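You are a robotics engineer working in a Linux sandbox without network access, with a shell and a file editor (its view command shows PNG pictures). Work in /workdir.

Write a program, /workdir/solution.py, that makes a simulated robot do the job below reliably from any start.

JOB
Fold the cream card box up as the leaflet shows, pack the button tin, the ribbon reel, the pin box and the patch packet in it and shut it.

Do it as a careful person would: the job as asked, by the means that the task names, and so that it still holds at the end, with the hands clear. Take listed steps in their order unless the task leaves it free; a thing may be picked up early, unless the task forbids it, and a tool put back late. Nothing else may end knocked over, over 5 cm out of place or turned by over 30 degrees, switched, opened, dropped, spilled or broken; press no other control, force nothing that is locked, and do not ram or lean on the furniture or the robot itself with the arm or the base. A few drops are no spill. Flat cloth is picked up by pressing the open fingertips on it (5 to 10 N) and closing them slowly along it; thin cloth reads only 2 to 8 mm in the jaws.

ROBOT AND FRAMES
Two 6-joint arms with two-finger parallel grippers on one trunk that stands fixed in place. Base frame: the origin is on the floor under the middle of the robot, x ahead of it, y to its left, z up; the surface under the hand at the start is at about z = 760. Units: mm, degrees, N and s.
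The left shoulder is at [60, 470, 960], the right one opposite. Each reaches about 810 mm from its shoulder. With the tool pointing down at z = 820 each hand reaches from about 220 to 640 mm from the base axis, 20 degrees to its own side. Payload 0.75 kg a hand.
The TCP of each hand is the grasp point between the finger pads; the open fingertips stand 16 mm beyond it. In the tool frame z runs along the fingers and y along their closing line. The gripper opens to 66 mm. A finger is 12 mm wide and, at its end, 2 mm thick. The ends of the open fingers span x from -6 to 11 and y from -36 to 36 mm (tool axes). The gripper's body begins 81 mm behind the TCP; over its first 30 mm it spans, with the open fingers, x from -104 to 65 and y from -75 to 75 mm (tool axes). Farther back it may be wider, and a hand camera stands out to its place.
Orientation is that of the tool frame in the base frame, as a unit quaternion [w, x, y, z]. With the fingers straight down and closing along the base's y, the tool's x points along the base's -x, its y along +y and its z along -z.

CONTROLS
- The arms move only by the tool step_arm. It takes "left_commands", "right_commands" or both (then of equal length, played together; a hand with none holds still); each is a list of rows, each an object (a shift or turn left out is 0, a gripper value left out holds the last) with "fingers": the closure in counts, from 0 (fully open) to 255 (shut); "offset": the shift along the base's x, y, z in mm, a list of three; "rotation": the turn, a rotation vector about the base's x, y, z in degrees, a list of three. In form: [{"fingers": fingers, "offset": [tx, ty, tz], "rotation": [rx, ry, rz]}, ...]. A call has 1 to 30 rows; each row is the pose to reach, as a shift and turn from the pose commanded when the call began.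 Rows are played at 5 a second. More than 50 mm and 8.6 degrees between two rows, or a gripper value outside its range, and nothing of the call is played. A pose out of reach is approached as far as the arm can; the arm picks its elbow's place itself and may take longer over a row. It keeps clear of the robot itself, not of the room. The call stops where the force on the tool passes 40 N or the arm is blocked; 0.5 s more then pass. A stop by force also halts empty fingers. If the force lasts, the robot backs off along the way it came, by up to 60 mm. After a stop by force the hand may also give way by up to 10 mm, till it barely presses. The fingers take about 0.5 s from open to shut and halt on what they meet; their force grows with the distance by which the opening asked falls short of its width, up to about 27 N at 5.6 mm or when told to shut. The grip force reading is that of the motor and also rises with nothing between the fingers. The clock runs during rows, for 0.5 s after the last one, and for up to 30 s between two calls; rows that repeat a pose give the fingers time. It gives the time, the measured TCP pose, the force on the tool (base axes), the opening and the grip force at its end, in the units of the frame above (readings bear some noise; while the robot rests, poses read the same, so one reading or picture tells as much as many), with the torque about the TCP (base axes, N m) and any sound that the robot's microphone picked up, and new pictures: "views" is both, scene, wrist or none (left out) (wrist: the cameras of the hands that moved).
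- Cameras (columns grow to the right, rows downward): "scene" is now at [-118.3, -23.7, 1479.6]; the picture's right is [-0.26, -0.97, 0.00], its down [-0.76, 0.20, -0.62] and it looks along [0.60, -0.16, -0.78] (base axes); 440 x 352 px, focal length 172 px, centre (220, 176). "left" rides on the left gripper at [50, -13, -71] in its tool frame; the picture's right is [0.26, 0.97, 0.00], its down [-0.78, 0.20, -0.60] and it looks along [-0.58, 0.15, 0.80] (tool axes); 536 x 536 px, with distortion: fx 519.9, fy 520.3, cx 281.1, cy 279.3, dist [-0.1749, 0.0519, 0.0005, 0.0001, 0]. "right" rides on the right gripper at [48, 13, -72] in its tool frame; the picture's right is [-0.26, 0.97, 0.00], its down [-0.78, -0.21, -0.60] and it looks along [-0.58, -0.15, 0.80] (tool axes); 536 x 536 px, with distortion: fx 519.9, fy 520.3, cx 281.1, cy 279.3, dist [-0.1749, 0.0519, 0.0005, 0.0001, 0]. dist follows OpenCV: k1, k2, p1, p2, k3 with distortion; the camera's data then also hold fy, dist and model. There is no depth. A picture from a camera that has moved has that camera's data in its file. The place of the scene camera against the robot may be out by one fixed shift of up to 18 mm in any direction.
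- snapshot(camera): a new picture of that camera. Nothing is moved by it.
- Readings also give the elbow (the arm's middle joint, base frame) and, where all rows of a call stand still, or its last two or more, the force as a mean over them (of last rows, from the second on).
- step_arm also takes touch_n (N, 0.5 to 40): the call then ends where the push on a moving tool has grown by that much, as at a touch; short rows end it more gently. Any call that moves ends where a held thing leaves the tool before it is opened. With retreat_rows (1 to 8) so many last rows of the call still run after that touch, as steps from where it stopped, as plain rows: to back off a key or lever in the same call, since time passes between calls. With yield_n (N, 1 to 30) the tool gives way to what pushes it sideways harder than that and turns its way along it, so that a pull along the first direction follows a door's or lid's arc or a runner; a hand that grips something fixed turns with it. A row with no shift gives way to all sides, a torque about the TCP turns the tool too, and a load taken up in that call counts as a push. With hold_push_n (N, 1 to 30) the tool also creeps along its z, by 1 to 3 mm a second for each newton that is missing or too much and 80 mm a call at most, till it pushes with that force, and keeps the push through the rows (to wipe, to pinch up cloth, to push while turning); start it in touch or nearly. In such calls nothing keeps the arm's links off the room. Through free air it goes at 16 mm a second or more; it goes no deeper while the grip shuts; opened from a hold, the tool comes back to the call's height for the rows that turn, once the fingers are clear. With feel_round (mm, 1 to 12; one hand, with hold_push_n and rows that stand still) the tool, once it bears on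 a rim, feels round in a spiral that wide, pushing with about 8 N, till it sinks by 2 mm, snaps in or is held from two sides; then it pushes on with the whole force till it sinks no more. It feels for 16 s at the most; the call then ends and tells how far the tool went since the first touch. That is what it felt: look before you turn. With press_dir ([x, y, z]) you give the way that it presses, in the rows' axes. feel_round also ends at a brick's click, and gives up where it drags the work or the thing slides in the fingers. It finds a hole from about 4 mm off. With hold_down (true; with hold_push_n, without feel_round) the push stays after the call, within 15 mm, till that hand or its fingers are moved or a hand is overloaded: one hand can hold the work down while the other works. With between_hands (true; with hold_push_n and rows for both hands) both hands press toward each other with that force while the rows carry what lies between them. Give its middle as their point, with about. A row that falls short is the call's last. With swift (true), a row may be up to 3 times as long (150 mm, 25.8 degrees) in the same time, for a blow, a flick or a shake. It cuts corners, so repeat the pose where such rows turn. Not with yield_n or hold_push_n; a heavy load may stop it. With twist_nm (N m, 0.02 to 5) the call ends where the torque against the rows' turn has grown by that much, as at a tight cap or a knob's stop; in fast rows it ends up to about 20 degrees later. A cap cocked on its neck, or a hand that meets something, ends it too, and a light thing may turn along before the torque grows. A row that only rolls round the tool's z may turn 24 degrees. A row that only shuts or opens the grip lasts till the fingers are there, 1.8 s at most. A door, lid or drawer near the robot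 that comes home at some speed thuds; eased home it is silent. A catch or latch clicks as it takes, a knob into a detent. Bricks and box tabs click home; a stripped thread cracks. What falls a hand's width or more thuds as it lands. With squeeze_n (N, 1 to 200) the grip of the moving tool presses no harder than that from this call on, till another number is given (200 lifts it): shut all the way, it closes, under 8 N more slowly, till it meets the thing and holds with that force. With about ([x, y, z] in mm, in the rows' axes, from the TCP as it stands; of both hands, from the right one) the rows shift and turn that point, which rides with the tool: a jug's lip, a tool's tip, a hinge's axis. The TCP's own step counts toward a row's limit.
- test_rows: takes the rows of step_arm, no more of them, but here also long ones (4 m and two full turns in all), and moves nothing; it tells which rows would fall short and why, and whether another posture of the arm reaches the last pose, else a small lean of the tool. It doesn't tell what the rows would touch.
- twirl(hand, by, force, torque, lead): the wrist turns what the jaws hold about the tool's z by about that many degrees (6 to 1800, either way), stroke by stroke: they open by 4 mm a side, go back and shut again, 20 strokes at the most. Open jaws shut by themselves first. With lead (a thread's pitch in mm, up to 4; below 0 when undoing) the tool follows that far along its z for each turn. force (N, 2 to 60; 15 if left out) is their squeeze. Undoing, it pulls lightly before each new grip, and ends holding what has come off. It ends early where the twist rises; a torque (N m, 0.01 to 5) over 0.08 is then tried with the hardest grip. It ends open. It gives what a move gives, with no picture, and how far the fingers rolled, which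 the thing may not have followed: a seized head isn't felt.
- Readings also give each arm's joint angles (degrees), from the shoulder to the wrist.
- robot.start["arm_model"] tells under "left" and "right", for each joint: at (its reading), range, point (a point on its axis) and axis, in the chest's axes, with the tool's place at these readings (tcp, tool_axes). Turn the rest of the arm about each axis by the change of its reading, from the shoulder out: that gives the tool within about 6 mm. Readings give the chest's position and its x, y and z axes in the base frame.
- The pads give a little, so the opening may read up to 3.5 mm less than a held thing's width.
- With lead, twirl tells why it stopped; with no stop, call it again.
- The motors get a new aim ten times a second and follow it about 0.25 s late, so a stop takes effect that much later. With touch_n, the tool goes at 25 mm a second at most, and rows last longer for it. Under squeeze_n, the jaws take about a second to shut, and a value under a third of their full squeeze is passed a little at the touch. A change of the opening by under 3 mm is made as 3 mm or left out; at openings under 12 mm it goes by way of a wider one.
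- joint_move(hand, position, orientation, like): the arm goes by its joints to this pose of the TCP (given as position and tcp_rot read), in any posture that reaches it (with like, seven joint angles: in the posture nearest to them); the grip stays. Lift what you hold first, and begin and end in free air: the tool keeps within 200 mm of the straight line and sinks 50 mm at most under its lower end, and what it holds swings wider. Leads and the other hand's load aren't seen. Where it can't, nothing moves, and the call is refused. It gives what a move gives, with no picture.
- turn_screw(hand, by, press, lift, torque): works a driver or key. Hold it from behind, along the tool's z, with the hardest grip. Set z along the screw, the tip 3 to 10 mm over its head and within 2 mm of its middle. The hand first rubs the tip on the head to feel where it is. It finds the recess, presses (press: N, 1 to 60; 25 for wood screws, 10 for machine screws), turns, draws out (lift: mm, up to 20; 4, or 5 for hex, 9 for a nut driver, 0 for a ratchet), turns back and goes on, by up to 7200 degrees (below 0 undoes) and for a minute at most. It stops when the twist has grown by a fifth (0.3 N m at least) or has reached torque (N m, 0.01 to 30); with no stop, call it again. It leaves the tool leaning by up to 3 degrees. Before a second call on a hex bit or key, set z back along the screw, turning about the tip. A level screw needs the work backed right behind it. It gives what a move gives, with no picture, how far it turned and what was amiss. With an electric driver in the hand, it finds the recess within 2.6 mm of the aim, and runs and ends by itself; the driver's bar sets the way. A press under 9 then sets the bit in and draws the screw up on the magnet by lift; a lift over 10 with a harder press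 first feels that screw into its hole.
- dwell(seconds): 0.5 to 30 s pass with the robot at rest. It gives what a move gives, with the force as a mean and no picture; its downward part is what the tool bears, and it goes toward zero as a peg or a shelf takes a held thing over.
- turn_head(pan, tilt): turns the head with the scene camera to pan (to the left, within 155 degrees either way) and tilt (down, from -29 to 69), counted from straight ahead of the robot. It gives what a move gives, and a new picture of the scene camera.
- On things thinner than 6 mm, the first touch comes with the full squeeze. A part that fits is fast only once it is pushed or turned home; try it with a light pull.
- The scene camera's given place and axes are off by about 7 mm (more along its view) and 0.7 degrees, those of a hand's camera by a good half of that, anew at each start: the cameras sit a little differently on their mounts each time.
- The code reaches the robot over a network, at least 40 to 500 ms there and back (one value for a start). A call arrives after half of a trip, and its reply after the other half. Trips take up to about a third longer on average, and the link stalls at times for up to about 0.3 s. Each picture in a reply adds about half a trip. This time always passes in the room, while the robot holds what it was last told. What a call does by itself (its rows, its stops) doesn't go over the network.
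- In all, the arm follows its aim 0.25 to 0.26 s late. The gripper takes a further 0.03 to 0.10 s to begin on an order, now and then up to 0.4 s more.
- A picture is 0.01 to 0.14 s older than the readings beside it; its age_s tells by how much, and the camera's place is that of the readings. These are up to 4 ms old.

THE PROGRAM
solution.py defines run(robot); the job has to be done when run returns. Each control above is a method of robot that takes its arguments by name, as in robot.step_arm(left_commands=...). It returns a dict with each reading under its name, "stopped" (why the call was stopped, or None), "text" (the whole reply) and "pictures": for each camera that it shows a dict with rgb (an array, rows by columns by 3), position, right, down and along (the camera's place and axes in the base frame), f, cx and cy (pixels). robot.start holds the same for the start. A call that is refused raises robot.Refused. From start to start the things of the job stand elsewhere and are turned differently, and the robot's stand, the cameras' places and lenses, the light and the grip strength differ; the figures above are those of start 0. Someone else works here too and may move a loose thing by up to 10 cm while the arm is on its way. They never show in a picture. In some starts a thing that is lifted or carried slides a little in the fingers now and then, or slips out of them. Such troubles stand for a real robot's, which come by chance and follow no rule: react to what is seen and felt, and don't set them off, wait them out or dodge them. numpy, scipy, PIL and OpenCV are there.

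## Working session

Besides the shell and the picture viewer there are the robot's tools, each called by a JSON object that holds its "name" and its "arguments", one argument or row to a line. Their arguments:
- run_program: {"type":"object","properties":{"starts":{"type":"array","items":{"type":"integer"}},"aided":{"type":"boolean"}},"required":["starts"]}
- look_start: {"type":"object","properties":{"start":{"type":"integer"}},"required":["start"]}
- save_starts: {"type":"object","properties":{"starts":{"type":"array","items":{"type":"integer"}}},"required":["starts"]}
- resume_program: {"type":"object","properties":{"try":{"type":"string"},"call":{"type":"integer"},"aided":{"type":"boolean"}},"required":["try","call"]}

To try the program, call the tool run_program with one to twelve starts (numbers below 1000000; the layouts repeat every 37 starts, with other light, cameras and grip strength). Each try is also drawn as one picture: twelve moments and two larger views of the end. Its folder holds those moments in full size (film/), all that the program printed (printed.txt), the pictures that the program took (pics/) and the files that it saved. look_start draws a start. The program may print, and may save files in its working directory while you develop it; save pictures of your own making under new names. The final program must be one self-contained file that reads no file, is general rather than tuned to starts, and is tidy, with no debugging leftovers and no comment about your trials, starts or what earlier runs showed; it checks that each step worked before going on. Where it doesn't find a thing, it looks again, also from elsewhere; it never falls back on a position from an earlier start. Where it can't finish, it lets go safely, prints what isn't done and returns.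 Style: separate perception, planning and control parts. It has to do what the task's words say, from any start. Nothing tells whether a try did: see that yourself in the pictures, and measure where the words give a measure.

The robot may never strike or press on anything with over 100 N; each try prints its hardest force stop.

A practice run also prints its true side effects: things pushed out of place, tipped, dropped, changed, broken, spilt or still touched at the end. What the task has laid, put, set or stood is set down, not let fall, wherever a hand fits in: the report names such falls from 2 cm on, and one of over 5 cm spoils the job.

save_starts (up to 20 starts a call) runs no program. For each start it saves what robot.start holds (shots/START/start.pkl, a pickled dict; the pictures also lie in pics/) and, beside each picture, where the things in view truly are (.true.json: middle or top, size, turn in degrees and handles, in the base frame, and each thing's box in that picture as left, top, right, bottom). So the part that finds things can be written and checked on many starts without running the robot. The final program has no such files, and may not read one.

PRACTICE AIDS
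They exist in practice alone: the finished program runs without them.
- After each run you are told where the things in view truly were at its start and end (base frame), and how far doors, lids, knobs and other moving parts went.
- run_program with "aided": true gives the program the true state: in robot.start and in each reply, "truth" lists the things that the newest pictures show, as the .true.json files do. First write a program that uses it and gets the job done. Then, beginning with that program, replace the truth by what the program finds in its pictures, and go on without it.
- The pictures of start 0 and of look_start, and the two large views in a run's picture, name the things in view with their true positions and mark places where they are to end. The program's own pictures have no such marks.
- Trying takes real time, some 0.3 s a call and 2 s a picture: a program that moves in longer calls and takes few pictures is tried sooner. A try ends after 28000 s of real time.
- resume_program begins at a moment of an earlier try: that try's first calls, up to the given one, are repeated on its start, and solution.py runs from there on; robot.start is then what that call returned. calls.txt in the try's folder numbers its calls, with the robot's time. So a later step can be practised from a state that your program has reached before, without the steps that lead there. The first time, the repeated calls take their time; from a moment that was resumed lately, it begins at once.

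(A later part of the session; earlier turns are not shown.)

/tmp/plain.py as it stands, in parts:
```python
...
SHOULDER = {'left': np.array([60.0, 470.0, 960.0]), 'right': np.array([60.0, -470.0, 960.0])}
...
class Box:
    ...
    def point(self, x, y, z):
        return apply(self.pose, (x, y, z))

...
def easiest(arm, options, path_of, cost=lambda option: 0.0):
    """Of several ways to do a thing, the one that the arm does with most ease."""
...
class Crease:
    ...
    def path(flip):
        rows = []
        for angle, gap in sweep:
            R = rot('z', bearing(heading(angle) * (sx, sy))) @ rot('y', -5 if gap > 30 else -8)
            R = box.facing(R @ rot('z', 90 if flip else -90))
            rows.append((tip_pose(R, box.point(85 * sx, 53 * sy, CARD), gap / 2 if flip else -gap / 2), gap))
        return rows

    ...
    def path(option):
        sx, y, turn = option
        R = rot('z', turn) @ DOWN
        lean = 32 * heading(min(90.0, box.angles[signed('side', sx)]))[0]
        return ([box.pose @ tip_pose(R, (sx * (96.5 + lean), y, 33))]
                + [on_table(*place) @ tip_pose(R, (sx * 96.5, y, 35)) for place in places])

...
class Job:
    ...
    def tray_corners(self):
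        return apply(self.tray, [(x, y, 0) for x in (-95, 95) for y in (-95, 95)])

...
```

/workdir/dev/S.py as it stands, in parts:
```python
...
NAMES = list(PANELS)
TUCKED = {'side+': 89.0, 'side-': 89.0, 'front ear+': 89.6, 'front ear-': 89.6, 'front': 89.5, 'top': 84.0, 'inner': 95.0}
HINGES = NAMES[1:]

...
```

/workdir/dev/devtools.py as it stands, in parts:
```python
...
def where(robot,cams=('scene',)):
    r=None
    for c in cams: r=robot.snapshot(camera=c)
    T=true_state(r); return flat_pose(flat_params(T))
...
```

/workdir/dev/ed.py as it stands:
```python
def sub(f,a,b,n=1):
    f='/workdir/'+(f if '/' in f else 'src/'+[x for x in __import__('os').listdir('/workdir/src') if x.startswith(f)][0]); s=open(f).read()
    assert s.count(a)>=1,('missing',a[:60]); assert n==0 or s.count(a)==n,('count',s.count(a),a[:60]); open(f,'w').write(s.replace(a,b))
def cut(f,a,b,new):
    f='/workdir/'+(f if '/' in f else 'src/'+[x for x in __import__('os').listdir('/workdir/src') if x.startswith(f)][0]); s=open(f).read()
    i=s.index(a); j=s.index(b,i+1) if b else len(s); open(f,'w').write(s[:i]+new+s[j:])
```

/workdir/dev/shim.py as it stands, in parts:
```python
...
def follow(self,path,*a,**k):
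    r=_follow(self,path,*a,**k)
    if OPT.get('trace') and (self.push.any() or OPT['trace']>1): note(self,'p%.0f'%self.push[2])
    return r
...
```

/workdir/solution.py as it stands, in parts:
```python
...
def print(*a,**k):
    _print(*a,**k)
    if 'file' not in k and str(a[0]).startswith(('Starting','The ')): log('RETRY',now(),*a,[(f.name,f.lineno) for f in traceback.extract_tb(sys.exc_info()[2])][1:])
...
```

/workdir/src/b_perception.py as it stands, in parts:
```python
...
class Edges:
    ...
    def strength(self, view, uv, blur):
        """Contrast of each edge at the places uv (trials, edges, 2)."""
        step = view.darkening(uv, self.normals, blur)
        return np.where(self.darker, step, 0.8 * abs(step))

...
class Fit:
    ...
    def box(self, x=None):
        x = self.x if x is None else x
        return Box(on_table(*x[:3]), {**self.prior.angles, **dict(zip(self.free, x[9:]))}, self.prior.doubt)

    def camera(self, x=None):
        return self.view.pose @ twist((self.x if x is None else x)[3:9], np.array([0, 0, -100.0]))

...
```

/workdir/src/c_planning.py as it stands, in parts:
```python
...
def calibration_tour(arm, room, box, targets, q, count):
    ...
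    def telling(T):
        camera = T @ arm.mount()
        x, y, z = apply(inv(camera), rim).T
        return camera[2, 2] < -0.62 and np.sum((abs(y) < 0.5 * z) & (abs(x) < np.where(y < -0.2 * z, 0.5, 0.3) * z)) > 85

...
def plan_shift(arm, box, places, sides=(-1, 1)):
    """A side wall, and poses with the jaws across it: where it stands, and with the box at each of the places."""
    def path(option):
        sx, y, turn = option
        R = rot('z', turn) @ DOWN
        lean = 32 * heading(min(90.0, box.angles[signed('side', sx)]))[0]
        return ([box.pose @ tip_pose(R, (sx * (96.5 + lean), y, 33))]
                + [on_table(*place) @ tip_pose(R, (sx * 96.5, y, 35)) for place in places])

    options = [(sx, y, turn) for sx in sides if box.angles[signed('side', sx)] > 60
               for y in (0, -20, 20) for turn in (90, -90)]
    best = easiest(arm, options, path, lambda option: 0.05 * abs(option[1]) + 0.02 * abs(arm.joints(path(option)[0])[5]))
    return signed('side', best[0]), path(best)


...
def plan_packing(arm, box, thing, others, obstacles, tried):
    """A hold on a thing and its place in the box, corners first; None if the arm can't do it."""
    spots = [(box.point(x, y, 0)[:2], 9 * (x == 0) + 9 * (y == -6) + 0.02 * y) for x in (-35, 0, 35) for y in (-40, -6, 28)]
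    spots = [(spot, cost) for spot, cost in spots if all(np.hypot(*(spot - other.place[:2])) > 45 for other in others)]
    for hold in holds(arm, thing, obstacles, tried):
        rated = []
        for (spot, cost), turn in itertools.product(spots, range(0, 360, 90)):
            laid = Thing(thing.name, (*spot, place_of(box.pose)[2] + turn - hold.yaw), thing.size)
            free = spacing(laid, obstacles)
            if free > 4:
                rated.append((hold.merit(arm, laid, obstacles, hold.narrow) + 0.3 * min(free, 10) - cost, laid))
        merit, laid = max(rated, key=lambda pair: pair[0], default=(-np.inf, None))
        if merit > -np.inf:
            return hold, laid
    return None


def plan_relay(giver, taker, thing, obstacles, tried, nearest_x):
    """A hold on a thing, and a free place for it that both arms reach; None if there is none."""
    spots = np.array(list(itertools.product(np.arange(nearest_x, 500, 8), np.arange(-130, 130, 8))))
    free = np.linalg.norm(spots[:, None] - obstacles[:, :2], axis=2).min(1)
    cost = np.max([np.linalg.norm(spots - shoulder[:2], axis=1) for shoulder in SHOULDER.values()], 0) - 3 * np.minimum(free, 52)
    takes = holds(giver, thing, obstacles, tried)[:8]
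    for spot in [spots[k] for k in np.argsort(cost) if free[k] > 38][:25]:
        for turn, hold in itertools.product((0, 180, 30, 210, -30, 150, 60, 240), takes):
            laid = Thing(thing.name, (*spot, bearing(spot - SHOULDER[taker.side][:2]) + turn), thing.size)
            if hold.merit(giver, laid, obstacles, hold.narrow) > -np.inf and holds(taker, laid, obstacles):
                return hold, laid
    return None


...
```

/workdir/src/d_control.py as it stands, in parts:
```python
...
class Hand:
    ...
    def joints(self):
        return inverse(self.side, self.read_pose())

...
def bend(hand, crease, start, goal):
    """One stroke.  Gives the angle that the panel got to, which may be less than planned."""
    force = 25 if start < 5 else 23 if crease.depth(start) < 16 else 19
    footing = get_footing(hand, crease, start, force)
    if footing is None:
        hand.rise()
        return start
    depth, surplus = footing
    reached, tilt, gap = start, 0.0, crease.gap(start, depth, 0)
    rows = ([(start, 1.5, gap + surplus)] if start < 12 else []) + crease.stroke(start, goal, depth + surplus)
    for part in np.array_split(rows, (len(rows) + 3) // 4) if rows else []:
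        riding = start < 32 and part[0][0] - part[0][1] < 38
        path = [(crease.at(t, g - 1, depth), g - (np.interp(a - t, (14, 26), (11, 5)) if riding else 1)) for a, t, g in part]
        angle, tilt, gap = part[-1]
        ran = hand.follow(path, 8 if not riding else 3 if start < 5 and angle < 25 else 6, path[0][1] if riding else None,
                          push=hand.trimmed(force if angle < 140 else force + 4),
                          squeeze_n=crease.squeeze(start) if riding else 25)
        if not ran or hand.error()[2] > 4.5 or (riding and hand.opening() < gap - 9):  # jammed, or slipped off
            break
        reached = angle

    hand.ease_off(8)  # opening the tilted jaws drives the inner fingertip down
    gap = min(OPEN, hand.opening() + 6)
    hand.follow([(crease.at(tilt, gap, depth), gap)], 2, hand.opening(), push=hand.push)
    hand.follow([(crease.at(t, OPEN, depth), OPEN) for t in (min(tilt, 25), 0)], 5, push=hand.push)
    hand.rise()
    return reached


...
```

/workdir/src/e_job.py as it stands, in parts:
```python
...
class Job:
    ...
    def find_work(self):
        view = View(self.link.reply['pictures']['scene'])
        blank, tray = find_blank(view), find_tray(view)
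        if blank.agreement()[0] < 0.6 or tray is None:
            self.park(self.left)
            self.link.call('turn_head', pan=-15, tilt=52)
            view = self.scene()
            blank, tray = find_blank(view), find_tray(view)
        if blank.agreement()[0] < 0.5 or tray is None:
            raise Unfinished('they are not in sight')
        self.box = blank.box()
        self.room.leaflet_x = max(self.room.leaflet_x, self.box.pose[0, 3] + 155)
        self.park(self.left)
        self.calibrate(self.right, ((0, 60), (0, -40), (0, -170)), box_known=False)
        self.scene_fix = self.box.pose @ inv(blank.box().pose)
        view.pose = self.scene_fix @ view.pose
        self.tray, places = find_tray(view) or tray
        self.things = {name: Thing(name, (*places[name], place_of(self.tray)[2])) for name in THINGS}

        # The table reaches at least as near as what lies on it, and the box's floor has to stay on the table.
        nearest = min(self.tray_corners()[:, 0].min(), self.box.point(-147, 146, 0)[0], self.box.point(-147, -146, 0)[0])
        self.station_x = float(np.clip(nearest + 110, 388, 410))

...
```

```bash
cd /workdir; cat > dev/p2.py <<'E'
from ed import *
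sub('a',"TUCKED = {'side+': 89.0, 'side-': 89.0, 'front ear+': 89.6, 'front ear-': 89.6, 'front': 89.5, 'top': 84.0, 'inner': 95.0}",
"TUCKED = {'side+': 89.0, 'side-': 89.0, 'front ear+': 89.6, 'front ear-': 89.6,\n          'front': 89.5, 'top': 84.0, 'inner': 95.0}")
sub('c',"        return camera[2, 2] < -0.62 and np.sum((abs(y) < 0.5 * z) & (abs(x) < np.where(y < -0.2 * z, 0.5, 0.3) * z)) > 85",
"        in_picture = (abs(y) < 0.5 * z) & (abs(x) < np.where(y < -0.2 * z, 0.5, 0.3) * z)\n        return camera[2, 2] < -0.62 and in_picture.sum() > 85")
sub('c',"    best = easiest(arm, options, path, lambda option: 0.05 * abs(option[1]) + 0.02 * abs(arm.joints(path(option)[0])[5]))",
"    best = easiest(arm, options, path,\n                   lambda option: 0.05 * abs(option[1]) + 0.02 * abs(arm.joints(path(option)[0])[5]))")
sub('c',"9 * (y == -6) + 0.02 * y) for x in (-35, 0, 35) for y in (-40, -6, 28)]","9 * (y == -6) + 0.02 * y)\n             for x in (-35, 0, 35) for y in (-40, -6, 28)]")
sub('c',"    cost = np.max([np.linalg.norm(spots - shoulder[:2], axis=1) for shoulder in SHOULDER.values()], 0) - 3 * np.minimum(free, 52)",
"    reach = np.max([np.linalg.norm(spots - shoulder[:2], axis=1) for shoulder in SHOULDER.values()], 0)\n    cost = reach - 3 * np.minimum(free, 52)")
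sub('d',"(11, 5)) if riding else 1)) for a, t, g in part]","(11, 5)) if riding else 1))\n                for a, t, g in part]")
sub('d',"        ran = hand.follow(path, 8 if not riding else 3 if start < 5 and angle < 25 else 6, path[0][1] if riding else None,\n",
"        pace = 8 if not riding else 3 if start < 5 and angle < 25 else 6\n        ran = hand.follow(path, pace, path[0][1] if riding else None,\n")
sub('e',"        nearest = min(self.tray_corners()[:, 0].min(), self.box.point(-147, 146, 0)[0], self.box.point(-147, -146, 0)[0])",
"        nearest = min(self.tray_corners()[:, 0].min(), *(self.box.point(-147, y, 0)[0] for y in (146, -146)))")
sub('b','"""Contrast of each edge at the places uv (trials, edges, 2)."""','"""Contrast of each edge at the places uv (guesses, edges, 2)."""')
E
cd dev && python3 p2.py; cd ..; sed -i 's/\btrials\b/guesses/g; s/\btrial\b/guess/g' src/b_perception.py; grep -n "guess" src/b_perception.py; awk 'length>120{print FILENAME":"FNR": "length}' src/*.py; grep -n "pace" src/d_control.py | head -20; sed -n 120,170p dev/shim.py
```

```text
139:        """Contrast of each edge at the places uv (guesses, edges, 2)."""
175:        guess = Box(box.pose @ turn_about('z', (0, -40, 0), angle), box.angles)
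176:        edges = Edges(view, guess, among=[name for name in NAMES if name not in loose])
181:        uv = view.pixels(apply(to_camera @ guess.pose, edges.placed(box.angles)) + shifts @ to_camera[:3, :3].T)
185:            best = (score.max(), shift(*shifts[score.argmax(), 0]) @ guess.pose)
193:    guesses = np.arange(-42.0 if 'ear' in name else -3.0, 110.0, 1.5)
195:        guesses = guesses[abs(guesses - np.clip(box.angles[name], 0, 100)) < 3.2 * box.doubt[name]]
196:    scores = -np.minimum(0.1 * ((guesses - box.angles[name]) / box.doubt[name]) ** 2, 1.0)
197:    for k, angle in enumerate(guesses):
203:    return float(guesses[np.argmax(scores)])
295:        guess = Box(search_place(view, box, reach, turn, step, step), box.angles, box.doubt)
296:        return Fit(view, guess, reach=2.5 * step)
325:    guesses = [Box(box.pose @ shift(0, y, 0), box.angles, box.doubt) for y in (-4, 0, 4, 8)]
326:    guesses += [Box(search_place(view, guess, 6, 2, 3.0, 2.0), box.angles, box.doubt) for guess in guesses[1::2]]
327:    return max((Fit(view, guess, reach=5.5) for guess in guesses), key=Fit.merit)
334:        guess = Box(search_place(view, Box(on_table(430, y, 0)), 130, 30, 7.5, 1.0))
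335:        fit = Fit(view, guess, reach=2.5)
136:        """A free move along a line in joint space, kept from dipping and from swinging out to the leaflet."""
143:        for t in np.linspace(0, 1, int(abs(end - start).max() / 2) + 2)[1:]:
179:            for self.bias in np.linspace(self.bias, np.zeros(6), steps + 1)[1:]:
211:        steps = [blend(self.aim(), T, t) for t in np.linspace(1, 0, 11)]
296:        pace = 8 if not riding else 3 if start < 5 and angle < 25 else 6
297:        ran = hand.follow(path, pace, path[0][1] if riding else None,
    j=JOB[0]; t=j.link.call('dwell',seconds=.5)['time_s']
    pickle.dump(dict(tag=tag,t=t,n=NS[0],ANG=ANG,TRUE=TRUE,job={k:plain(v) for k,v in vars(j).items() if k!='link'}),open('ck_%s.pkl'%tag,'wb')); log('CK',tag,t,angs())
_print=print
def print(*a,**k):
    _print(*a,**k)
    if 'file' not in k and str(a[0]).startswith(('Starting','The ')): log('RETRY',now(),*a,[(f.name,f.lineno) for f in traceback.extract_tb(sys.exc_info()[2])][1:])
import sys
def run(robot):
    job=JOB[0]=Job(robot); absorb(robot.start); steps=[s for _,s in job.steps()]; names=[s.__name__ for s in steps]; first=0
    if robot.start['time_s']>0:
        import glob
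        for f in sorted(glob.glob('/workdir/runs/*/ck_*.pkl'),reverse=True):
            d=pickle.load(open(f,'rb'))
            if isinstance(d,dict) and abs(d['t']-robot.start['time_s'])<.051 and np.linalg.norm(forward('right',d['job']['right'][1]['q'])[:3,3]-robot.start['right_position'])<25: break
        else: raise SystemExit('no checkpoint')
        vars(job).update({k:unplain(v,job.link) for k,v in d['job'].items()}); ANG.update(d['ANG']); TRUE.update(d['TRUE']); NS[0]=d['n']; job.left.room=job.right.room=job.room; job.link.hands=[job.left,job.right]; log('RESUME',f)
        job.things={n:t if isinstance(t,Thing) else Thing(n,(*t,place_of(job.tray)[2])) for n,t in job.things.items()}
        if job.box.angles['front']>80 and job.box.doubt.get('front',0)>0: job.box=job.box.but(TUCKED)
        first=names.index(d['tag'])+1 if d['tag'] in names else len(names); OPT['from']=d['tag']
    try:
        if 'setup' in globals(): setup(job)
        for s in steps[first:]:
            if OPT.get('before')==s.__name__: break
            job.do(s); checkpoint(s.__name__)
        if 'extra' in globals(): extra(job)
    except Exception as e:
        log('FAIL',repr(e),[(f.name,f.lineno) for f in traceback.extract_tb(e.__traceback__)][1:]); print('FAIL',e)
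    if 'extra' not in globals(): job.finish()
    log('END',now(),angs())
```

```bash
cd /workdir; sed -n 330,340p src/b_perception.py; grep -n "\breach\b" src/c_planning.py; cat src/[a-e]_*.py > solution.py; python3 -c "
import importlib.util as u
s=u.spec_from_file_location('s','solution.py'); m=u.module_from_spec(s); s.loader.exec_module(m); print('ok')"; cp solution.py dev/plain_106.py
```

```text
def find_blank(view):
    """The flat blank in a picture of the whole table."""
    best = None
    for y in (-130, -280, -430):
        guess = Box(search_place(view, Box(on_table(430, y, 0)), 130, 30, 7.5, 1.0))
        fit = Fit(view, guess, reach=2.5)
        if best is None or fit.merit() > best.merit():
            best = fit
    return best


93:        raise Unfinished('the %s hand does not reach' % arm.side)
409:    """A hold on a thing, and a free place for it that both arms reach; None if there is none."""
412:    reach = np.max([np.linalg.norm(spots - shoulder[:2], axis=1) for shoulder in SHOULDER.values()], 0)
413:    cost = reach - 3 * np.minimum(free, 52)
ok
```

{"name": "run_program", "arguments": {
  "starts": [60,62,67,72,44,48,37,39,41,46,50,52],
  "aided": false
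}}

```text
start 60: the program ran to its end; ended at 2531 s after 1221 calls; force stops 2, the hardest at 43 N; side effects: none; picture: runs/106_start60/film.png
truly, at the start (base frame, mm): cream card box middle [445.0, -350.0, 761.0], turned 180.0 degrees; button tin middle [394.0, 36.0, 774.0], turned 104.0 degrees; cream card box inside top [445.0, -352.0, 763.0], turned 180.0 degrees; ribbon reel middle [456.0, 140.0, 774.0], turned 104.0 degrees; pin box middle [373.0, 119.0, 773.0], turned 104.0 degrees; patch packet middle [477.0, 57.0, 774.0], turned 104.0 degrees; cream card box right front ear middle [323.0, -233.0, 761.0], turned to -0.0 degrees (shut 90.0, open 0.0); wooden tray middle [425.0, 88.0, 766.0], turned 104.0 degrees; cream card box wall top middle [445.0, -204.0, 761.0], turned to 0.0 degrees (shut 90.0, open 0.0); cream card box front wall middle [445.0, -233.0, 761.0], turned to -0.0 degrees (shut 90.0, open 0.0); cream card box inner wall middle [445.0, -176.0, 761.0], turned to 0.0 degrees (shut 90.0, open 0.0); cream card box right side middle [323.0, -350.0, 761.0], turned to 0.0 degrees (shut 90.0, open 0.0); cream card box left front ear middle [567.0, -233.0, 761.0], turned to -0.0 degrees (shut 90.0, open 0.0); blue shorts middle [369.0, 341.0, 791.0], its own corners (two of the hem, then the upper outer ends) [[320.0, 357.0, 761.0], [362.0, 241.0, 761.0], [403.0, 290.0, 761.0], [400.0, 335.0, 761.0]], the middle of its top edge [462.0, 371.0, 765.0], 26% lying open; cream card box left side middle [567.0, -350.0, 761.0], turned to -0.0 degrees (shut 90.0, open 0.0); cream card box right back ear middle [323.0, -467.0, 761.0], turned to 0.0 degrees (shut 90.0, open 0.0)
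truly, at the end (base frame, mm): cream card box middle [396.0, -191.0, 761.0], turned 179.0 degrees; blue shorts middle [369.0, 341.0, 791.0], its own corners (two of the hem, then the upper outer ends) [[320.0, 357.0, 761.0], [362.0, 241.0, 761.0], [403.0, 290.0, 761.0], [400.0, 335.0, 761.0]], the middle of its top edge [462.0, 371.0, 765.0], 26% lying open; cream card box right back ear middle [327.0, -278.0, 787.0], turned to 89.8 degrees (shut 90.0, open 0.0); cream card box back wall middle [395.0, -283.0, 787.0], turned to 87.6 degrees (shut 90.0, open 0.0); red t-shirt middle [586.0, 350.0, 792.0], its own corners (two of the hem, then the upper outer ends) [[507.0, 346.0, 761.0], [579.0, 354.0, 761.0], [635.0, 252.0, 761.0], [531.0, 427.0, 761.0]], the middle of its top edge [670.0, 328.0, 765.0], 20% lying open; wooden tray middle [425.0, 88.0, 766.0], turned 104.0 degrees; cream card box lid middle [396.0, -198.0, 813.0], turned to 92.2 degrees (shut 90.0, open 0.0); cream card box right lid wing middle [307.0, -193.0, 793.0], turned to 99.1 degrees (shut 90.0, open 0.0); cream card box right side middle [300.0, -189.0, 787.0], turned to 89.2 degrees (shut 90.0, open 0.0); cream card box left lid wing middle [485.0, -196.0, 793.0], turned to 100.7 degrees (shut 90.0, open 0.0); cream card box left side middle [493.0, -192.0, 787.0], turned to 89.6 degrees (shut 90.0, open 0.0); leaflet middle [730.0, -452.0, 893.0], turned -86.0 degrees
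truly, parts that move: cream card box right front ear turns from 90 (shut) to 0 (open) degrees: -0 at the start, -35.8 to 151.6 on the way, 89.6 at the end; cream card box wall top turns from 90 (shut) to 0 (open) degrees: 0 at the start, -0.4 to 80.7 on the way, 78.9 at the end; cream card box front wall turns from 90 (shut) to 0 (open) degrees: -0 at the start, -0.1 to 90.5 on the way, 89.6 at the end; cream card box inner wall turns from 90 (shut) to 0 (open) degrees: 0 at the start, 0 to 151.5 on the way, 100.1 at the end; cream card box right side turns from 90 (shut) to 0 (open) degrees: 0 at the start, 0 to 150.4 on the way, 89.2 at the end; cream card box left front ear turns from 90 (shut) to 0 (open) degrees: -0 at the start, -30.2 to 145.3 on the way, 89.6 at the end; cream card box left side turns from 90 (shut) to 0 (open) degrees: -0 at the start, -0 to 148.8 on the way, 89.6 at the end; cream card box right back ear turns from 90 (shut) to 0 (open) degrees: 0 at the start, -36.1 to 165.5 on the way, 89.8 at the end

start 62: the program ran to its end; ended at 3338 s after 1477 calls; force stops 4, the hardest at 54 N; side effects: none; picture: runs/106_start62/film.png
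truly, at the start (base frame, mm): cream card box middle [401.0, -251.0, 761.0], turned 166.0 degrees; button tin middle [409.0, 88.0, 774.0], turned 118.0 degrees; cream card box inside top [401.0, -253.0, 763.0], turned 166.0 degrees; ribbon reel middle [445.0, 204.0, 774.0], turned 118.0 degrees; pin box middle [369.0, 164.0, 773.0], turned 118.0 degrees; patch packet middle [485.0, 128.0, 774.0], turned 118.0 degrees; cream card box right front ear middle [313.0, -107.0, 761.0], turned to -0.0 degrees (shut 90.0, open 0.0); cream card box right side middle [283.0, -221.0, 761.0], turned to 0.0 degrees (shut 90.0, open 0.0); cream card box front wall middle [431.0, -138.0, 761.0], turned to -0.0 degrees (shut 90.0, open 0.0); cream card box wall top middle [438.0, -110.0, 761.0], turned to -0.0 degrees (shut 90.0, open 0.0); cream card box inner wall middle [445.0, -82.0, 761.0], turned to -0.0 degrees (shut 90.0, open 0.0); cream card box right back ear middle [254.0, -334.0, 761.0], turned to 0.0 degrees (shut 90.0, open 0.0); cream card box left front ear middle [549.0, -168.0, 761.0], turned to -0.0 degrees (shut 90.0, open 0.0); cream card box back wall middle [372.0, -365.0, 761.0], turned to -0.0 degrees (shut 90.0, open 0.0); cream card box left side middle [520.0, -282.0, 761.0], turned to 0.0 degrees (shut 90.0, open 0.0); wooden tray middle [427.0, 146.0, 766.0], turned 118.0 degrees
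truly, at the end (base frame, mm): blue shorts middle [369.0, 441.0, 791.0], its own corners (two of the hem, then the upper outer ends) [[320.0, 457.0, 761.0], [362.0, 341.0, 761.0], [403.0, 390.0, 761.0], [400.0, 435.0, 761.0]], the middle of its top edge [462.0, 471.0, 765.0], 26% lying open; cream card box back wall middle [383.0, -301.0, 787.0], turned to 87.8 degrees (shut 90.0, open 0.0); wooden tray middle [427.0, 146.0, 766.0], turned 118.0 degrees; red t-shirt middle [586.0, 450.0, 792.0], its own corners (two of the hem, then the upper outer ends) [[507.0, 446.0, 761.0], [579.0, 454.0, 761.0], [635.0, 352.0, 761.0], [531.0, 527.0, 761.0]], the middle of its top edge [670.0, 428.0, 765.0], 20% lying open; cream card box lid middle [390.0, -216.0, 809.0], turned to 94.4 degrees (shut 90.0, open 0.0); cream card box right lid wing middle [302.0, -206.0, 789.0], turned to 99.2 degrees (shut 90.0, open 0.0); cream card box right side middle [294.0, -201.0, 787.0], turned to 90.5 degrees (shut 90.0, open 0.0); cream card box left lid wing middle [478.0, -220.0, 789.0], turned to 99.9 degrees (shut 90.0, open 0.0); wrist strap middle [576.0, -730.0, 762.0]; cream card box left side middle [486.0, -216.0, 787.0], turned to 90.7 degrees (shut 90.0, open 0.0)
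truly, parts that move: cream card box right front ear turns from 90 (shut) to 0 (open) degrees: -0 at the start, -35.5 to 149.6 on the way, 89.6 at the end; cream card box right side turns from 90 (shut) to 0 (open) degrees: 0 at the start, 0 to 150.3 on the way, 90.5 at the end; cream card box front wall turns from 90 (shut) to 0 (open) degrees: -0 at the start, -0.3 to 90.6 on the way, 89.5 at the end; cream card box wall top turns from 90 (shut) to 0 (open) degrees: -0 at the start, -0.6 to 84.4 on the way, 81.3 at the end; cream card box inner wall turns from 90 (shut) to 0 (open) degrees: -0 at the start, -0 to 155.1 on the way, 97.8 at the end; cream card box right back ear turns from 90 (shut) to 0 (open) degrees: 0 at the start, -35.9 to 166.2 on the way, 90.5 at the end; cream card box left front ear turns from 90 (shut) to 0 (open) degrees: -0 at the start, -69.6 to 141.6 on the way, 89.6 at the end; cream card box back wall turns from 90 (shut) to 0 (open) degrees: -0 at the start, -2.2 to 90.7 on the way, 87.8 at the end
Starting a step again: the lid does not stay down.
Not done: shut the box (the box is not seen as it should be).

start 67: the program ran to its end; ended at 2232 s after 1156 calls; force stops 1, the hardest at 40 N; side effects: none; picture: runs/106_start67/film.png
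truly, at the start (base frame, mm): cream card box middle [459.0, -405.0, 761.0], turned 173.0 degrees; button tin middle [427.0, -22.0, 774.0], turned 103.0 degrees; cream card box inside top [459.0, -407.0, 763.0], turned 173.0 degrees; ribbon reel middle [492.0, 81.0, 774.0], turned 103.0 degrees; pin box middle [408.0, 62.0, 773.0], turned 103.0 degrees; patch packet middle [511.0, -3.0, 774.0], turned 103.0 degrees; cream card box right side middle [338.0, -390.0, 761.0], turned to 0.0 degrees (shut 90.0, open 0.0); cream card box back wall middle [445.0, -521.0, 761.0], turned to -0.0 degrees (shut 90.0, open 0.0); cream card box right back ear middle [324.0, -506.0, 761.0], turned to 0.0 degrees (shut 90.0, open 0.0); cream card box front wall middle [473.0, -289.0, 761.0], turned to -0.0 degrees (shut 90.0, open 0.0); cream card box right front ear middle [352.0, -274.0, 761.0], turned to -0.0 degrees (shut 90.0, open 0.0); wooden tray middle [459.0, 30.0, 766.0], turned 103.0 degrees; cream card box left side middle [580.0, -420.0, 761.0], turned to 0.0 degrees (shut 90.0, open 0.0); cream card box wall top middle [476.0, -260.0, 761.0], turned to -0.0 degrees (shut 90.0, open 0.0); cream card box left back ear middle [566.0, -535.0, 761.0], turned to 0.0 degrees (shut 90.0, open 0.0); cream card box lid middle [431.0, -633.0, 761.0], turned to 0.0 degrees (shut 90.0, open 0.0)
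truly, at the end (base frame, mm): cream card box middle [411.0, -204.0, 761.0], turned 177.0 degrees; blue shorts middle [419.0, 291.0, 791.0], its own corners (two of the hem, then the upper outer ends) [[370.0, 307.0, 761.0], [412.0, 191.0, 761.0], [453.0, 240.0, 761.0], [450.0, 285.0, 761.0]], the middle of its top edge [512.0, 321.0, 765.0], 26% lying open; cream card box back wall middle [406.0, -296.0, 787.0], turned to 87.6 degrees (shut 90.0, open 0.0); cream card box lid middle [411.0, -211.0, 812.0], turned to 92.4 degrees (shut 90.0, open 0.0); red t-shirt middle [636.0, 300.0, 792.0], its own corners (two of the hem, then the upper outer ends) [[557.0, 296.0, 761.0], [629.0, 304.0, 761.0], [685.0, 202.0, 761.0], [581.0, 377.0, 761.0]], the middle of its top edge [720.0, 278.0, 765.0], 20% lying open; cream card box right lid wing middle [322.0, -203.0, 793.0], turned to 97.6 degrees (shut 90.0, open 0.0); cream card box right side middle [315.0, -199.0, 787.0], turned to 89.8 degrees (shut 90.0, open 0.0); cream card box left lid wing middle [499.0, -212.0, 793.0], turned to 100.0 degrees (shut 90.0, open 0.0); wooden tray middle [460.0, 30.0, 766.0], turned 103.0 degrees; cream card box left side middle [508.0, -208.0, 787.0], turned to 89.3 degrees (shut 90.0, open 0.0)
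truly, parts that move: cream card box right side turns from 90 (shut) to 0 (open) degrees: 0 at the start, 0 to 136 on the way, 89.8 at the end; cream card box back wall turns from 90 (shut) to 0 (open) degrees: -0 at the start, -1.7 to 90.5 on the way, 87.6 at the end; cream card box right back ear turns from 90 (shut) to 0 (open) degrees: 0 at the start, -4.4 to 167.7 on the way, 89.5 at the end; cream card box front wall turns from 90 (shut) to 0 (open) degrees: -0 at the start, -0.1 to 92.1 on the way, 89.5 at the end; cream card box right front ear turns from 90 (shut) to 0 (open) degrees: -0 at the start, -4.4 to 149.1 on the way, 89.6 at the end; cream card box left side turns from 90 (shut) to 0 (open) degrees: 0 at the start, 0 to 143 on the way, 89.3 at the end; cream card box wall top turns from 90 (shut) to 0 (open) degrees: -0 at the start, -0.5 to 86.1 on the way, 84.4 at the end; cream card box left back ear turns from 90 (shut) to 0 (open) degrees: 0 at the start, -18.7 to 170.6 on the way, 89.4 at the end

start 72: the program ran to its end; ended at 2636 s after 1478 calls; force stops 1, the hardest at 45 N; side effects: none; picture: runs/106_start72/film.png
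truly, at the start (base frame, mm): cream card box middle [399.0, -254.0, 761.0], turned -158.0 degrees; button tin middle [456.0, 133.0, 774.0], turned -101.0 degrees; cream card box inside top [400.0, -255.0, 763.0], turned -158.0 degrees; ribbon reel middle [355.0, 64.0, 774.0], turned -101.0 degrees; pin box middle [440.0, 48.0, 773.0], turned -101.0 degrees; patch packet middle [372.0, 149.0, 774.0], turned -101.0 degrees; cream card box front wall middle [356.0, -145.0, 761.0], turned to -0.0 degrees (shut 90.0, open 0.0); cream card box wall top middle [345.0, -118.0, 761.0], turned to 0.0 degrees (shut 90.0, open 0.0); cream card box right front ear middle [242.0, -190.0, 761.0], turned to 0.0 degrees (shut 90.0, open 0.0); cream card box inner wall middle [334.0, -92.0, 761.0], turned to 0.0 degrees (shut 90.0, open 0.0); cream card box right side middle [286.0, -299.0, 761.0], turned to 0.0 degrees (shut 90.0, open 0.0); cream card box left front ear middle [469.0, -99.0, 761.0], turned to -0.0 degrees (shut 90.0, open 0.0); wooden tray middle [406.0, 98.0, 766.0], turned -101.0 degrees; cream card box left side middle [513.0, -208.0, 761.0], turned to -0.0 degrees (shut 90.0, open 0.0); cream card box back wall middle [443.0, -363.0, 761.0], turned to -0.0 degrees (shut 90.0, open 0.0); cream card box right back ear middle [330.0, -408.0, 761.0], turned to 0.0 degrees (shut 90.0, open 0.0)
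truly, at the end (base frame, mm): cream card box middle [392.0, -204.0, 761.0], turned 172.0 degrees; blue shorts middle [369.0, 441.0, 791.0], its own corners (two of the hem, then the upper outer ends) [[320.0, 457.0, 761.0], [362.0, 341.0, 761.0], [403.0, 390.0, 761.0], [400.0, 435.0, 761.0]], the middle of its top edge [462.0, 471.0, 765.0], 26% lying open; red t-shirt middle [586.0, 450.0, 792.0], its own corners (two of the hem, then the upper outer ends) [[507.0, 446.0, 761.0], [579.0, 454.0, 761.0], [635.0, 352.0, 761.0], [531.0, 527.0, 761.0]], the middle of its top edge [670.0, 428.0, 765.0], 20% lying open; wooden tray middle [406.0, 99.0, 766.0], turned -101.0 degrees; cream card box lid middle [391.0, -211.0, 813.0], turned to 92.1 degrees (shut 90.0, open 0.0); wrist strap middle [576.0, -730.0, 762.0]; cream card box right lid wing middle [303.0, -195.0, 793.0], turned to 96.8 degrees (shut 90.0, open 0.0); cream card box left lid wing middle [480.0, -220.0, 793.0], turned to 98.9 degrees (shut 90.0, open 0.0); cream card box right side middle [296.0, -191.0, 787.0], turned to 90.0 degrees (shut 90.0, open 0.0); cream card box left side middle [488.0, -217.0, 787.0], turned to 90.0 degrees (shut 90.0, open 0.0)
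truly, parts that move: cream card box front wall turns from 90 (shut) to 0 (open) degrees: -0 at the start, -0.1 to 90.6 on the way, 89.5 at the end; cream card box wall top turns from 90 (shut) to 0 (open) degrees: 0 at the start, -1.2 to 82.2 on the way, 80.6 at the end; cream card box right front ear turns from 90 (shut) to 0 (open) degrees: 0 at the start, -78.9 to 149.8 on the way, 89.6 at the end; cream card box inner wall turns from 90 (shut) to 0 (open) degrees: 0 at the start, 0 to 155.1 on the way, 98.5 at the end; cream card box right side turns from 90 (shut) to 0 (open) degrees: 0 at the start, 0 to 161.9 on the way, 90 at the end; cream card box left front ear turns from 90 (shut) to 0 (open) degrees: -0 at the start, -78.9 to 144.5 on the way, 89.6 at the end; cream card box left side turns from 90 (shut) to 0 (open) degrees: -0 at the start, -0 to 161.7 on the way, 90 at the end; cream card box back wall turns from 90 (shut) to 0 (open) degrees: -0 at the start, -4.5 to 90.5 on the way, 87.5 at the end

start 44: the program ran to its end; ended at 2715 s after 1371 calls; force stops 4, the hardest at 40 N; side effects: thread was pushed out of place; picture: runs/106_start44/film.png
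truly, at the start (base frame, mm): cream card box middle [445.0, -350.0, 762.0], turned -180.0 degrees; button tin middle [412.0, 126.0, 774.0], turned -17.0 degrees; cream card box inside top [445.0, -352.0, 763.0], turned -180.0 degrees; ribbon reel middle [470.0, 18.0, 774.0], turned -17.0 degrees; pin box middle [495.0, 101.0, 773.0], turned -17.0 degrees; patch packet middle [387.0, 43.0, 774.0], turned -17.0 degrees; cream card box back wall middle [445.0, -468.0, 762.0], turned to -0.0 degrees (shut 90.0, open 0.0); cream card box right side middle [323.0, -350.0, 762.0], turned to 0.0 degrees (shut 90.0, open 0.0); wooden tray middle [441.0, 72.0, 766.0], turned -17.0 degrees; cream card box right back ear middle [323.0, -467.0, 762.0], turned to -0.0 degrees (shut 90.0, open 0.0); cream card box left side middle [567.0, -350.0, 762.0], turned to 0.0 degrees (shut 90.0, open 0.0); cream card box front wall middle [445.0, -233.0, 761.0], turned to 0.0 degrees (shut 90.0, open 0.0); cream card box left back ear middle [567.0, -467.0, 762.0], turned to 1.6 degrees (shut 90.0, open 0.0); cream card box right front ear middle [323.0, -233.0, 761.0], turned to 0.0 degrees (shut 90.0, open 0.0); cream card box wall top middle [445.0, -204.0, 761.0], turned to -0.0 degrees (shut 90.0, open 0.0); cream card box lid middle [445.0, -580.0, 761.0], turned to 0.0 degrees (shut 90.0, open 0.0)
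truly, at the end (base frame, mm): cream card box middle [407.0, -201.0, 761.0], turned 177.0 degrees; blue shorts middle [369.0, 341.0, 791.0], its own corners (two of the hem, then the upper outer ends) [[320.0, 357.0, 761.0], [362.0, 242.0, 761.0], [403.0, 290.0, 761.0], [400.0, 335.0, 761.0]], the middle of its top edge [462.0, 371.0, 765.0], 26% lying open; cream card box back wall middle [402.0, -293.0, 787.0], turned to 87.5 degrees (shut 90.0, open 0.0); sewing thread middle [555.0, -538.0, 760.0]; red t-shirt middle [586.0, 351.0, 792.0], its own corners (two of the hem, then the upper outer ends) [[507.0, 346.0, 761.0], [579.0, 355.0, 761.0], [635.0, 252.0, 761.0], [531.0, 427.0, 761.0]], the middle of its top edge [670.0, 328.0, 765.0], 20% lying open; threaded needle middle [580.0, -494.0, 760.0], turned 26.0 degrees; cream card box lid middle [407.0, -208.0, 813.0], turned to 92.1 degrees (shut 90.0, open 0.0); wooden tray middle [441.0, 72.0, 766.0], turned -17.0 degrees; cream card box right lid wing middle [318.0, -199.0, 793.0], turned to 97.8 degrees (shut 90.0, open 0.0); cream card box right side middle [311.0, -195.0, 787.0], turned to 89.2 degrees (shut 90.0, open 0.0); cream card box left lid wing middle [496.0, -210.0, 793.0], turned to 97.9 degrees (shut 90.0, open 0.0); cream card box left side middle [504.0, -207.0, 787.0], turned to 89.3 degrees (shut 90.0, open 0.0)
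truly, parts that move: cream card box back wall turns from 90 (shut) to 0 (open) degrees: -0 at the start, -1.8 to 90.5 on the way, 87.5 at the end; cream card box right side turns from 90 (shut) to 0 (open) degrees: 0 at the start, 0 to 144.7 on the way, 89.2 at the end; cream card box right back ear turns from 90 (shut) to 0 (open) degrees: -0 at the start, -21.6 to 167.4 on the way, 89.4 at the end; cream card box left side turns from 90 (shut) to 0 (open) degrees: 0 at the start, 0 to 147.2 on the way, 89.3 at the end; cream card box front wall turns from 90 (shut) to 0 (open) degrees: 0 at the start, -0.1 to 91.4 on the way, 89.5 at the end; cream card box left back ear turns from 90 (shut) to 0 (open) degrees: 1.6 at the start, -28.3 to 167.5 on the way, 89.4 at the end; cream card box right front ear turns from 90 (shut) to 0 (open) degrees: 0 at the start, -21.6 to 150.6 on the way, 89.6 at the end; cream card box wall top turns from 90 (shut) to 0 (open) degrees: -0 at the start, -0 to 83.8 on the way, 82.1 at the end

start 48: the program ran to its end; ended at 2264 s after 1268 calls; force stops 0; side effects: thread was pushed out of place; picture: runs/106_start48/film.png
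truly, at the start (base frame, mm): cream card box middle [392.0, -350.0, 762.0], turned -164.0 degrees; button tin middle [407.0, 32.0, 774.0], turned 109.0 degrees; cream card box inside top [393.0, -351.0, 763.0], turned -164.0 degrees; ribbon reel middle [461.0, 142.0, 774.0], turned 109.0 degrees; pin box middle [379.0, 114.0, 773.0], turned 109.0 degrees; patch packet middle [489.0, 60.0, 774.0], turned 109.0 degrees; wooden tray middle [434.0, 87.0, 766.0], turned 109.0 degrees; blue shorts middle [369.0, 341.0, 791.0], its own corners (two of the hem, then the upper outer ends) [[320.0, 357.0, 761.0], [362.0, 241.0, 761.0], [403.0, 290.0, 761.0], [400.0, 335.0, 761.0]], the middle of its top edge [462.0, 371.0, 765.0], 26% lying open; cream card box inner wall middle [345.0, -182.0, 761.0], turned to 0.0 degrees (shut 90.0, open 0.0); cream card box wall top middle [353.0, -209.0, 761.0], turned to 0.0 degrees (shut 90.0, open 0.0); cream card box front wall middle [360.0, -237.0, 761.0], turned to 0.0 degrees (shut 90.0, open 0.0); cream card box right front ear middle [243.0, -270.0, 761.0], turned to 0.0 degrees (shut 90.0, open 0.0); cream card box left front ear middle [478.0, -203.0, 762.0], turned to -0.0 degrees (shut 90.0, open 0.0); red t-shirt middle [586.0, 350.0, 792.0], its own corners (two of the hem, then the upper outer ends) [[507.0, 346.0, 761.0], [579.0, 354.0, 761.0], [635.0, 252.0, 761.0], [531.0, 427.0, 761.0]], the middle of its top edge [670.0, 328.0, 765.0], 20% lying open; cream card box right side middle [275.0, -383.0, 761.0], turned to 0.0 degrees (shut 90.0, open 0.0); cream card box left side middle [510.0, -316.0, 762.0], turned to -0.0 degrees (shut 90.0, open 0.0)
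truly, at the end (base frame, mm): cream card box middle [398.0, -203.0, 761.0], turned 175.0 degrees; blue shorts middle [369.0, 341.0, 791.0], its own corners (two of the hem, then the upper outer ends) [[320.0, 357.0, 761.0], [362.0, 241.0, 761.0], [403.0, 290.0, 761.0], [400.0, 335.0, 761.0]], the middle of its top edge [462.0, 371.0, 765.0], 26% lying open; red t-shirt middle [586.0, 350.0, 792.0], its own corners (two of the hem, then the upper outer ends) [[507.0, 346.0, 761.0], [579.0, 354.0, 761.0], [635.0, 252.0, 761.0], [531.0, 427.0, 761.0]], the middle of its top edge [670.0, 328.0, 765.0], 20% lying open; cream card box back wall middle [390.0, -295.0, 787.0], turned to 87.5 degrees (shut 90.0, open 0.0); sewing thread middle [499.0, -389.0, 761.0]; cream card box right back ear middle [323.0, -285.0, 787.0], turned to 89.5 degrees (shut 90.0, open 0.0); threaded needle middle [497.0, -335.0, 760.0], turned 157.0 degrees; wooden tray middle [434.0, 87.0, 766.0], turned 109.0 degrees; cream card box lid middle [397.0, -210.0, 813.0], turned to 92.3 degrees (shut 90.0, open 0.0); cream card box right lid wing middle [308.0, -199.0, 793.0], turned to 97.0 degrees (shut 90.0, open 0.0); cream card box right side middle [302.0, -195.0, 787.0], turned to 90.2 degrees (shut 90.0, open 0.0); cream card box left lid wing middle [486.0, -214.0, 793.0], turned to 98.0 degrees (shut 90.0, open 0.0); cream card box left side middle [494.0, -211.0, 787.0], turned to 89.2 degrees (shut 90.0, open 0.0)
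truly, parts that move: cream card box inner wall turns from 90 (shut) to 0 (open) degrees: 0 at the start, 0 to 154.9 on the way, 97.7 at the end; cream card box wall top turns from 90 (shut) to 0 (open) degrees: 0 at the start, -1.4 to 83.1 on the way, 81.5 at the end; cream card box front wall turns from 90 (shut) to 0 (open) degrees: 0 at the start, -0.4 to 93.4 on the way, 89.5 at the end; cream card box right front ear turns from 90 (shut) to 0 (open) degrees: 0 at the start, -6.6 to 150 on the way, 89.6 at the end; cream card box left front ear turns from 90 (shut) to 0 (open) degrees: -0 at the start, -12.5 to 144.9 on the way, 89.6 at the end; cream card box right side turns from 90 (shut) to 0 (open) degrees: 0 at the start, 0 to 138.6 on the way, 90.2 at the end; cream card box left side turns from 90 (shut) to 0 (open) degrees: -0 at the start, -0 to 140.2 on the way, 89.2 at the end; cream card box right back ear turns from 90 (shut) to 0 (open) degrees: 0 at the start, -6.7 to 167.1 on the way, 89.5 at the end

start 37: the program ran to its end; ended at 2428 s after 1358 calls; force stops 1, the hardest at 44 N; side effects: none; picture: runs/106_start37/film.png
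truly, at the start (base frame, mm): cream card box middle [397.0, -302.0, 761.0], turned 174.0 degrees; button tin middle [319.0, 50.0, 774.0], turned 90.0 degrees; cream card box inside top [397.0, -304.0, 763.0], turned 174.0 degrees; ribbon reel middle [405.0, 136.0, 774.0], turned 90.0 degrees; pin box middle [319.0, 136.0, 773.0], turned 90.0 degrees; patch packet middle [405.0, 50.0, 774.0], turned 90.0 degrees; wooden tray middle [362.0, 93.0, 766.0], turned 90.0 degrees; cream card box front wall middle [409.0, -186.0, 761.0], turned to -0.0 degrees (shut 90.0, open 0.0); cream card box left side middle [518.0, -315.0, 761.0], turned to -0.0 degrees (shut 90.0, open 0.0); cream card box wall top middle [412.0, -157.0, 761.0], turned to 0.0 degrees (shut 90.0, open 0.0); cream card box left front ear middle [530.0, -198.0, 761.0], turned to -0.0 degrees (shut 90.0, open 0.0); cream card box back wall middle [385.0, -419.0, 761.0], turned to -0.0 degrees (shut 90.0, open 0.0); cream card box right side middle [275.0, -290.0, 761.0], turned to 0.0 degrees (shut 90.0, open 0.0); cream card box inner wall middle [415.0, -129.0, 761.0], turned to 0.0 degrees (shut 90.0, open 0.0); cream card box right front ear middle [288.0, -173.0, 761.0], turned to -0.0 degrees (shut 90.0, open 0.0); cream card box left back ear middle [506.0, -431.0, 761.0], turned to 0.0 degrees (shut 90.0, open 0.0)
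truly, at the end (base frame, mm): cream card box middle [387.0, -215.0, 761.0], turned 175.0 degrees; blue shorts middle [319.0, 391.0, 791.0], its own corners (two of the hem, then the upper outer ends) [[270.0, 407.0, 761.0], [312.0, 291.0, 761.0], [353.0, 340.0, 761.0], [350.0, 385.0, 761.0]], the middle of its top edge [412.0, 421.0, 765.0], 26% lying open; red t-shirt middle [536.0, 400.0, 792.0], its own corners (two of the hem, then the upper outer ends) [[457.0, 396.0, 761.0], [529.0, 404.0, 761.0], [585.0, 302.0, 761.0], [481.0, 477.0, 761.0]], the middle of its top edge [620.0, 378.0, 765.0], 20% lying open; cream card box back wall middle [378.0, -307.0, 787.0], turned to 87.5 degrees (shut 90.0, open 0.0); wooden tray middle [362.0, 92.0, 766.0], turned 90.0 degrees; cream card box lid middle [386.0, -222.0, 813.0], turned to 92.0 degrees (shut 90.0, open 0.0); cream card box right side middle [291.0, -206.0, 787.0], turned to 90.1 degrees (shut 90.0, open 0.0); cream card box left lid wing middle [475.0, -226.0, 793.0], turned to 99.1 degrees (shut 90.0, open 0.0); cream card box left side middle [483.0, -223.0, 787.0], turned to 89.9 degrees (shut 90.0, open 0.0); leaflet middle [688.0, -341.0, 893.0], turned -86.0 degrees
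truly, parts that move: cream card box front wall turns from 90 (shut) to 0 (open) degrees: -0 at the start, -0 to 90.8 on the way, 89.5 at the end; cream card box left side turns from 90 (shut) to 0 (open) degrees: -0 at the start, -0 to 157.6 on the way, 89.9 at the end; cream card box wall top turns from 90 (shut) to 0 (open) degrees: 0 at the start, -0.1 to 81.2 on the way, 79.6 at the end; cream card box left front ear turns from 90 (shut) to 0 (open) degrees: -0 at the start, -67.2 to 143.5 on the way, 89.6 at the end; cream card box back wall turns from 90 (shut) to 0 (open) degrees: -0 at the start, -2 to 90.5 on the way, 87.5 at the end; cream card box right side turns from 90 (shut) to 0 (open) degrees: 0 at the start, 0 to 148.7 on the way, 90.1 at the end; cream card box inner wall turns from 90 (shut) to 0 (open) degrees: 0 at the start, 0 to 151.7 on the way, 99.4 at the end; cream card box right front ear turns from 90 (shut) to 0 (open) degrees: -0 at the start, -33.6 to 151.1 on the way, 89.6 at the end

start 39: the program ran to its end; ended at 2426 s after 1361 calls; force stops 2, the hardest at 42 N; side effects: none; picture: runs/106_start39/film.png
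truly, at the start (base frame, mm): cream card box middle [455.0, -252.0, 761.0], turned -178.0 degrees; button tin middle [461.0, 165.0, 774.0], turned -92.0 degrees; cream card box inside top [455.0, -253.0, 763.0], turned -178.0 degrees; ribbon reel middle [372.0, 82.0, 774.0], turned -92.0 degrees; pin box middle [458.0, 79.0, 773.0], turned -92.0 degrees; patch packet middle [375.0, 168.0, 774.0], turned -92.0 degrees; cream card box right front ear middle [329.0, -138.0, 761.0], turned to -0.0 degrees (shut 90.0, open 0.0); cream card box right side middle [333.0, -256.0, 761.0], turned to 0.0 degrees (shut 90.0, open 0.0); wooden tray middle [417.0, 123.0, 766.0], turned -92.0 degrees; cream card box front wall middle [451.0, -135.0, 761.0], turned to -0.0 degrees (shut 90.0, open 0.0); cream card box wall top middle [450.0, -106.0, 761.0], turned to 0.0 degrees (shut 90.0, open 0.0); cream card box inner wall middle [449.0, -77.0, 761.0], turned to 0.0 degrees (shut 90.0, open 0.0); cream card box right back ear middle [337.0, -372.0, 761.0], turned to 0.0 degrees (shut 90.0, open 0.0); cream card box left front ear middle [573.0, -130.0, 761.0], turned to -0.0 degrees (shut 90.0, open 0.0); cream card box back wall middle [459.0, -369.0, 761.0], turned to -0.0 degrees (shut 90.0, open 0.0); cream card box left side middle [577.0, -248.0, 761.0], turned to -0.0 degrees (shut 90.0, open 0.0)
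truly, at the end (base frame, mm): cream card box middle [411.0, -196.0, 761.0], turned 174.0 degrees; blue shorts middle [369.0, 441.0, 791.0], its own corners (two of the hem, then the upper outer ends) [[320.0, 457.0, 761.0], [362.0, 341.0, 761.0], [403.0, 390.0, 761.0], [400.0, 435.0, 761.0]], the middle of its top edge [462.0, 471.0, 765.0], 26% lying open; cream card box back wall middle [402.0, -288.0, 787.0], turned to 87.5 degrees (shut 90.0, open 0.0); cream card box right back ear middle [334.0, -276.0, 787.0], turned to 89.4 degrees (shut 90.0, open 0.0); wooden tray middle [417.0, 123.0, 766.0], turned -92.0 degrees; red t-shirt middle [586.0, 450.0, 792.0], its own corners (two of the hem, then the upper outer ends) [[507.0, 446.0, 761.0], [579.0, 454.0, 761.0], [635.0, 352.0, 761.0], [531.0, 527.0, 761.0]], the middle of its top edge [670.0, 428.0, 765.0], 20% lying open; cream card box lid middle [411.0, -203.0, 813.0], turned to 92.2 degrees (shut 90.0, open 0.0); cream card box right lid wing middle [322.0, -190.0, 793.0], turned to 97.1 degrees (shut 90.0, open 0.0); cream card box right side middle [315.0, -185.0, 787.0], turned to 89.7 degrees (shut 90.0, open 0.0); wrist strap middle [576.0, -730.0, 762.0]; cream card box left lid wing middle [499.0, -209.0, 793.0], turned to 99.7 degrees (shut 90.0, open 0.0); cream card box left side middle [507.0, -206.0, 787.0], turned to 89.8 degrees (shut 90.0, open 0.0)
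truly, parts that move: cream card box right front ear turns from 90 (shut) to 0 (open) degrees: -0 at the start, -32.4 to 151.1 on the way, 89.6 at the end; cream card box right side turns from 90 (shut) to 0 (open) degrees: 0 at the start, 0 to 149.7 on the way, 89.7 at the end; cream card box front wall turns from 90 (shut) to 0 (open) degrees: -0 at the start, -0.1 to 92 on the way, 89.5 at the end; cream card box wall top turns from 90 (shut) to 0 (open) degrees: 0 at the start, -0.7 to 83.4 on the way, 81.7 at the end; cream card box inner wall turns from 90 (shut) to 0 (open) degrees: 0 at the start, 0 to 155 on the way, 97.4 at the end; cream card box right back ear turns from 90 (shut) to 0 (open) degrees: 0 at the start, -32.7 to 164.3 on the way, 89.4 at the end; cream card box left front ear turns from 90 (shut) to 0 (open) degrees: -0 at the start, -8.8 to 143.9 on the way, 89.6 at the end; cream card box back wall turns from 90 (shut) to 0 (open) degrees: -0 at the start, -2.8 to 90.5 on the way, 87.5 at the end

start 41: the program ran to its end; ended at 2713 s after 1298 calls; force stops 2, the hardest at 40 N; side effects: none; picture: runs/106_start41/film.png
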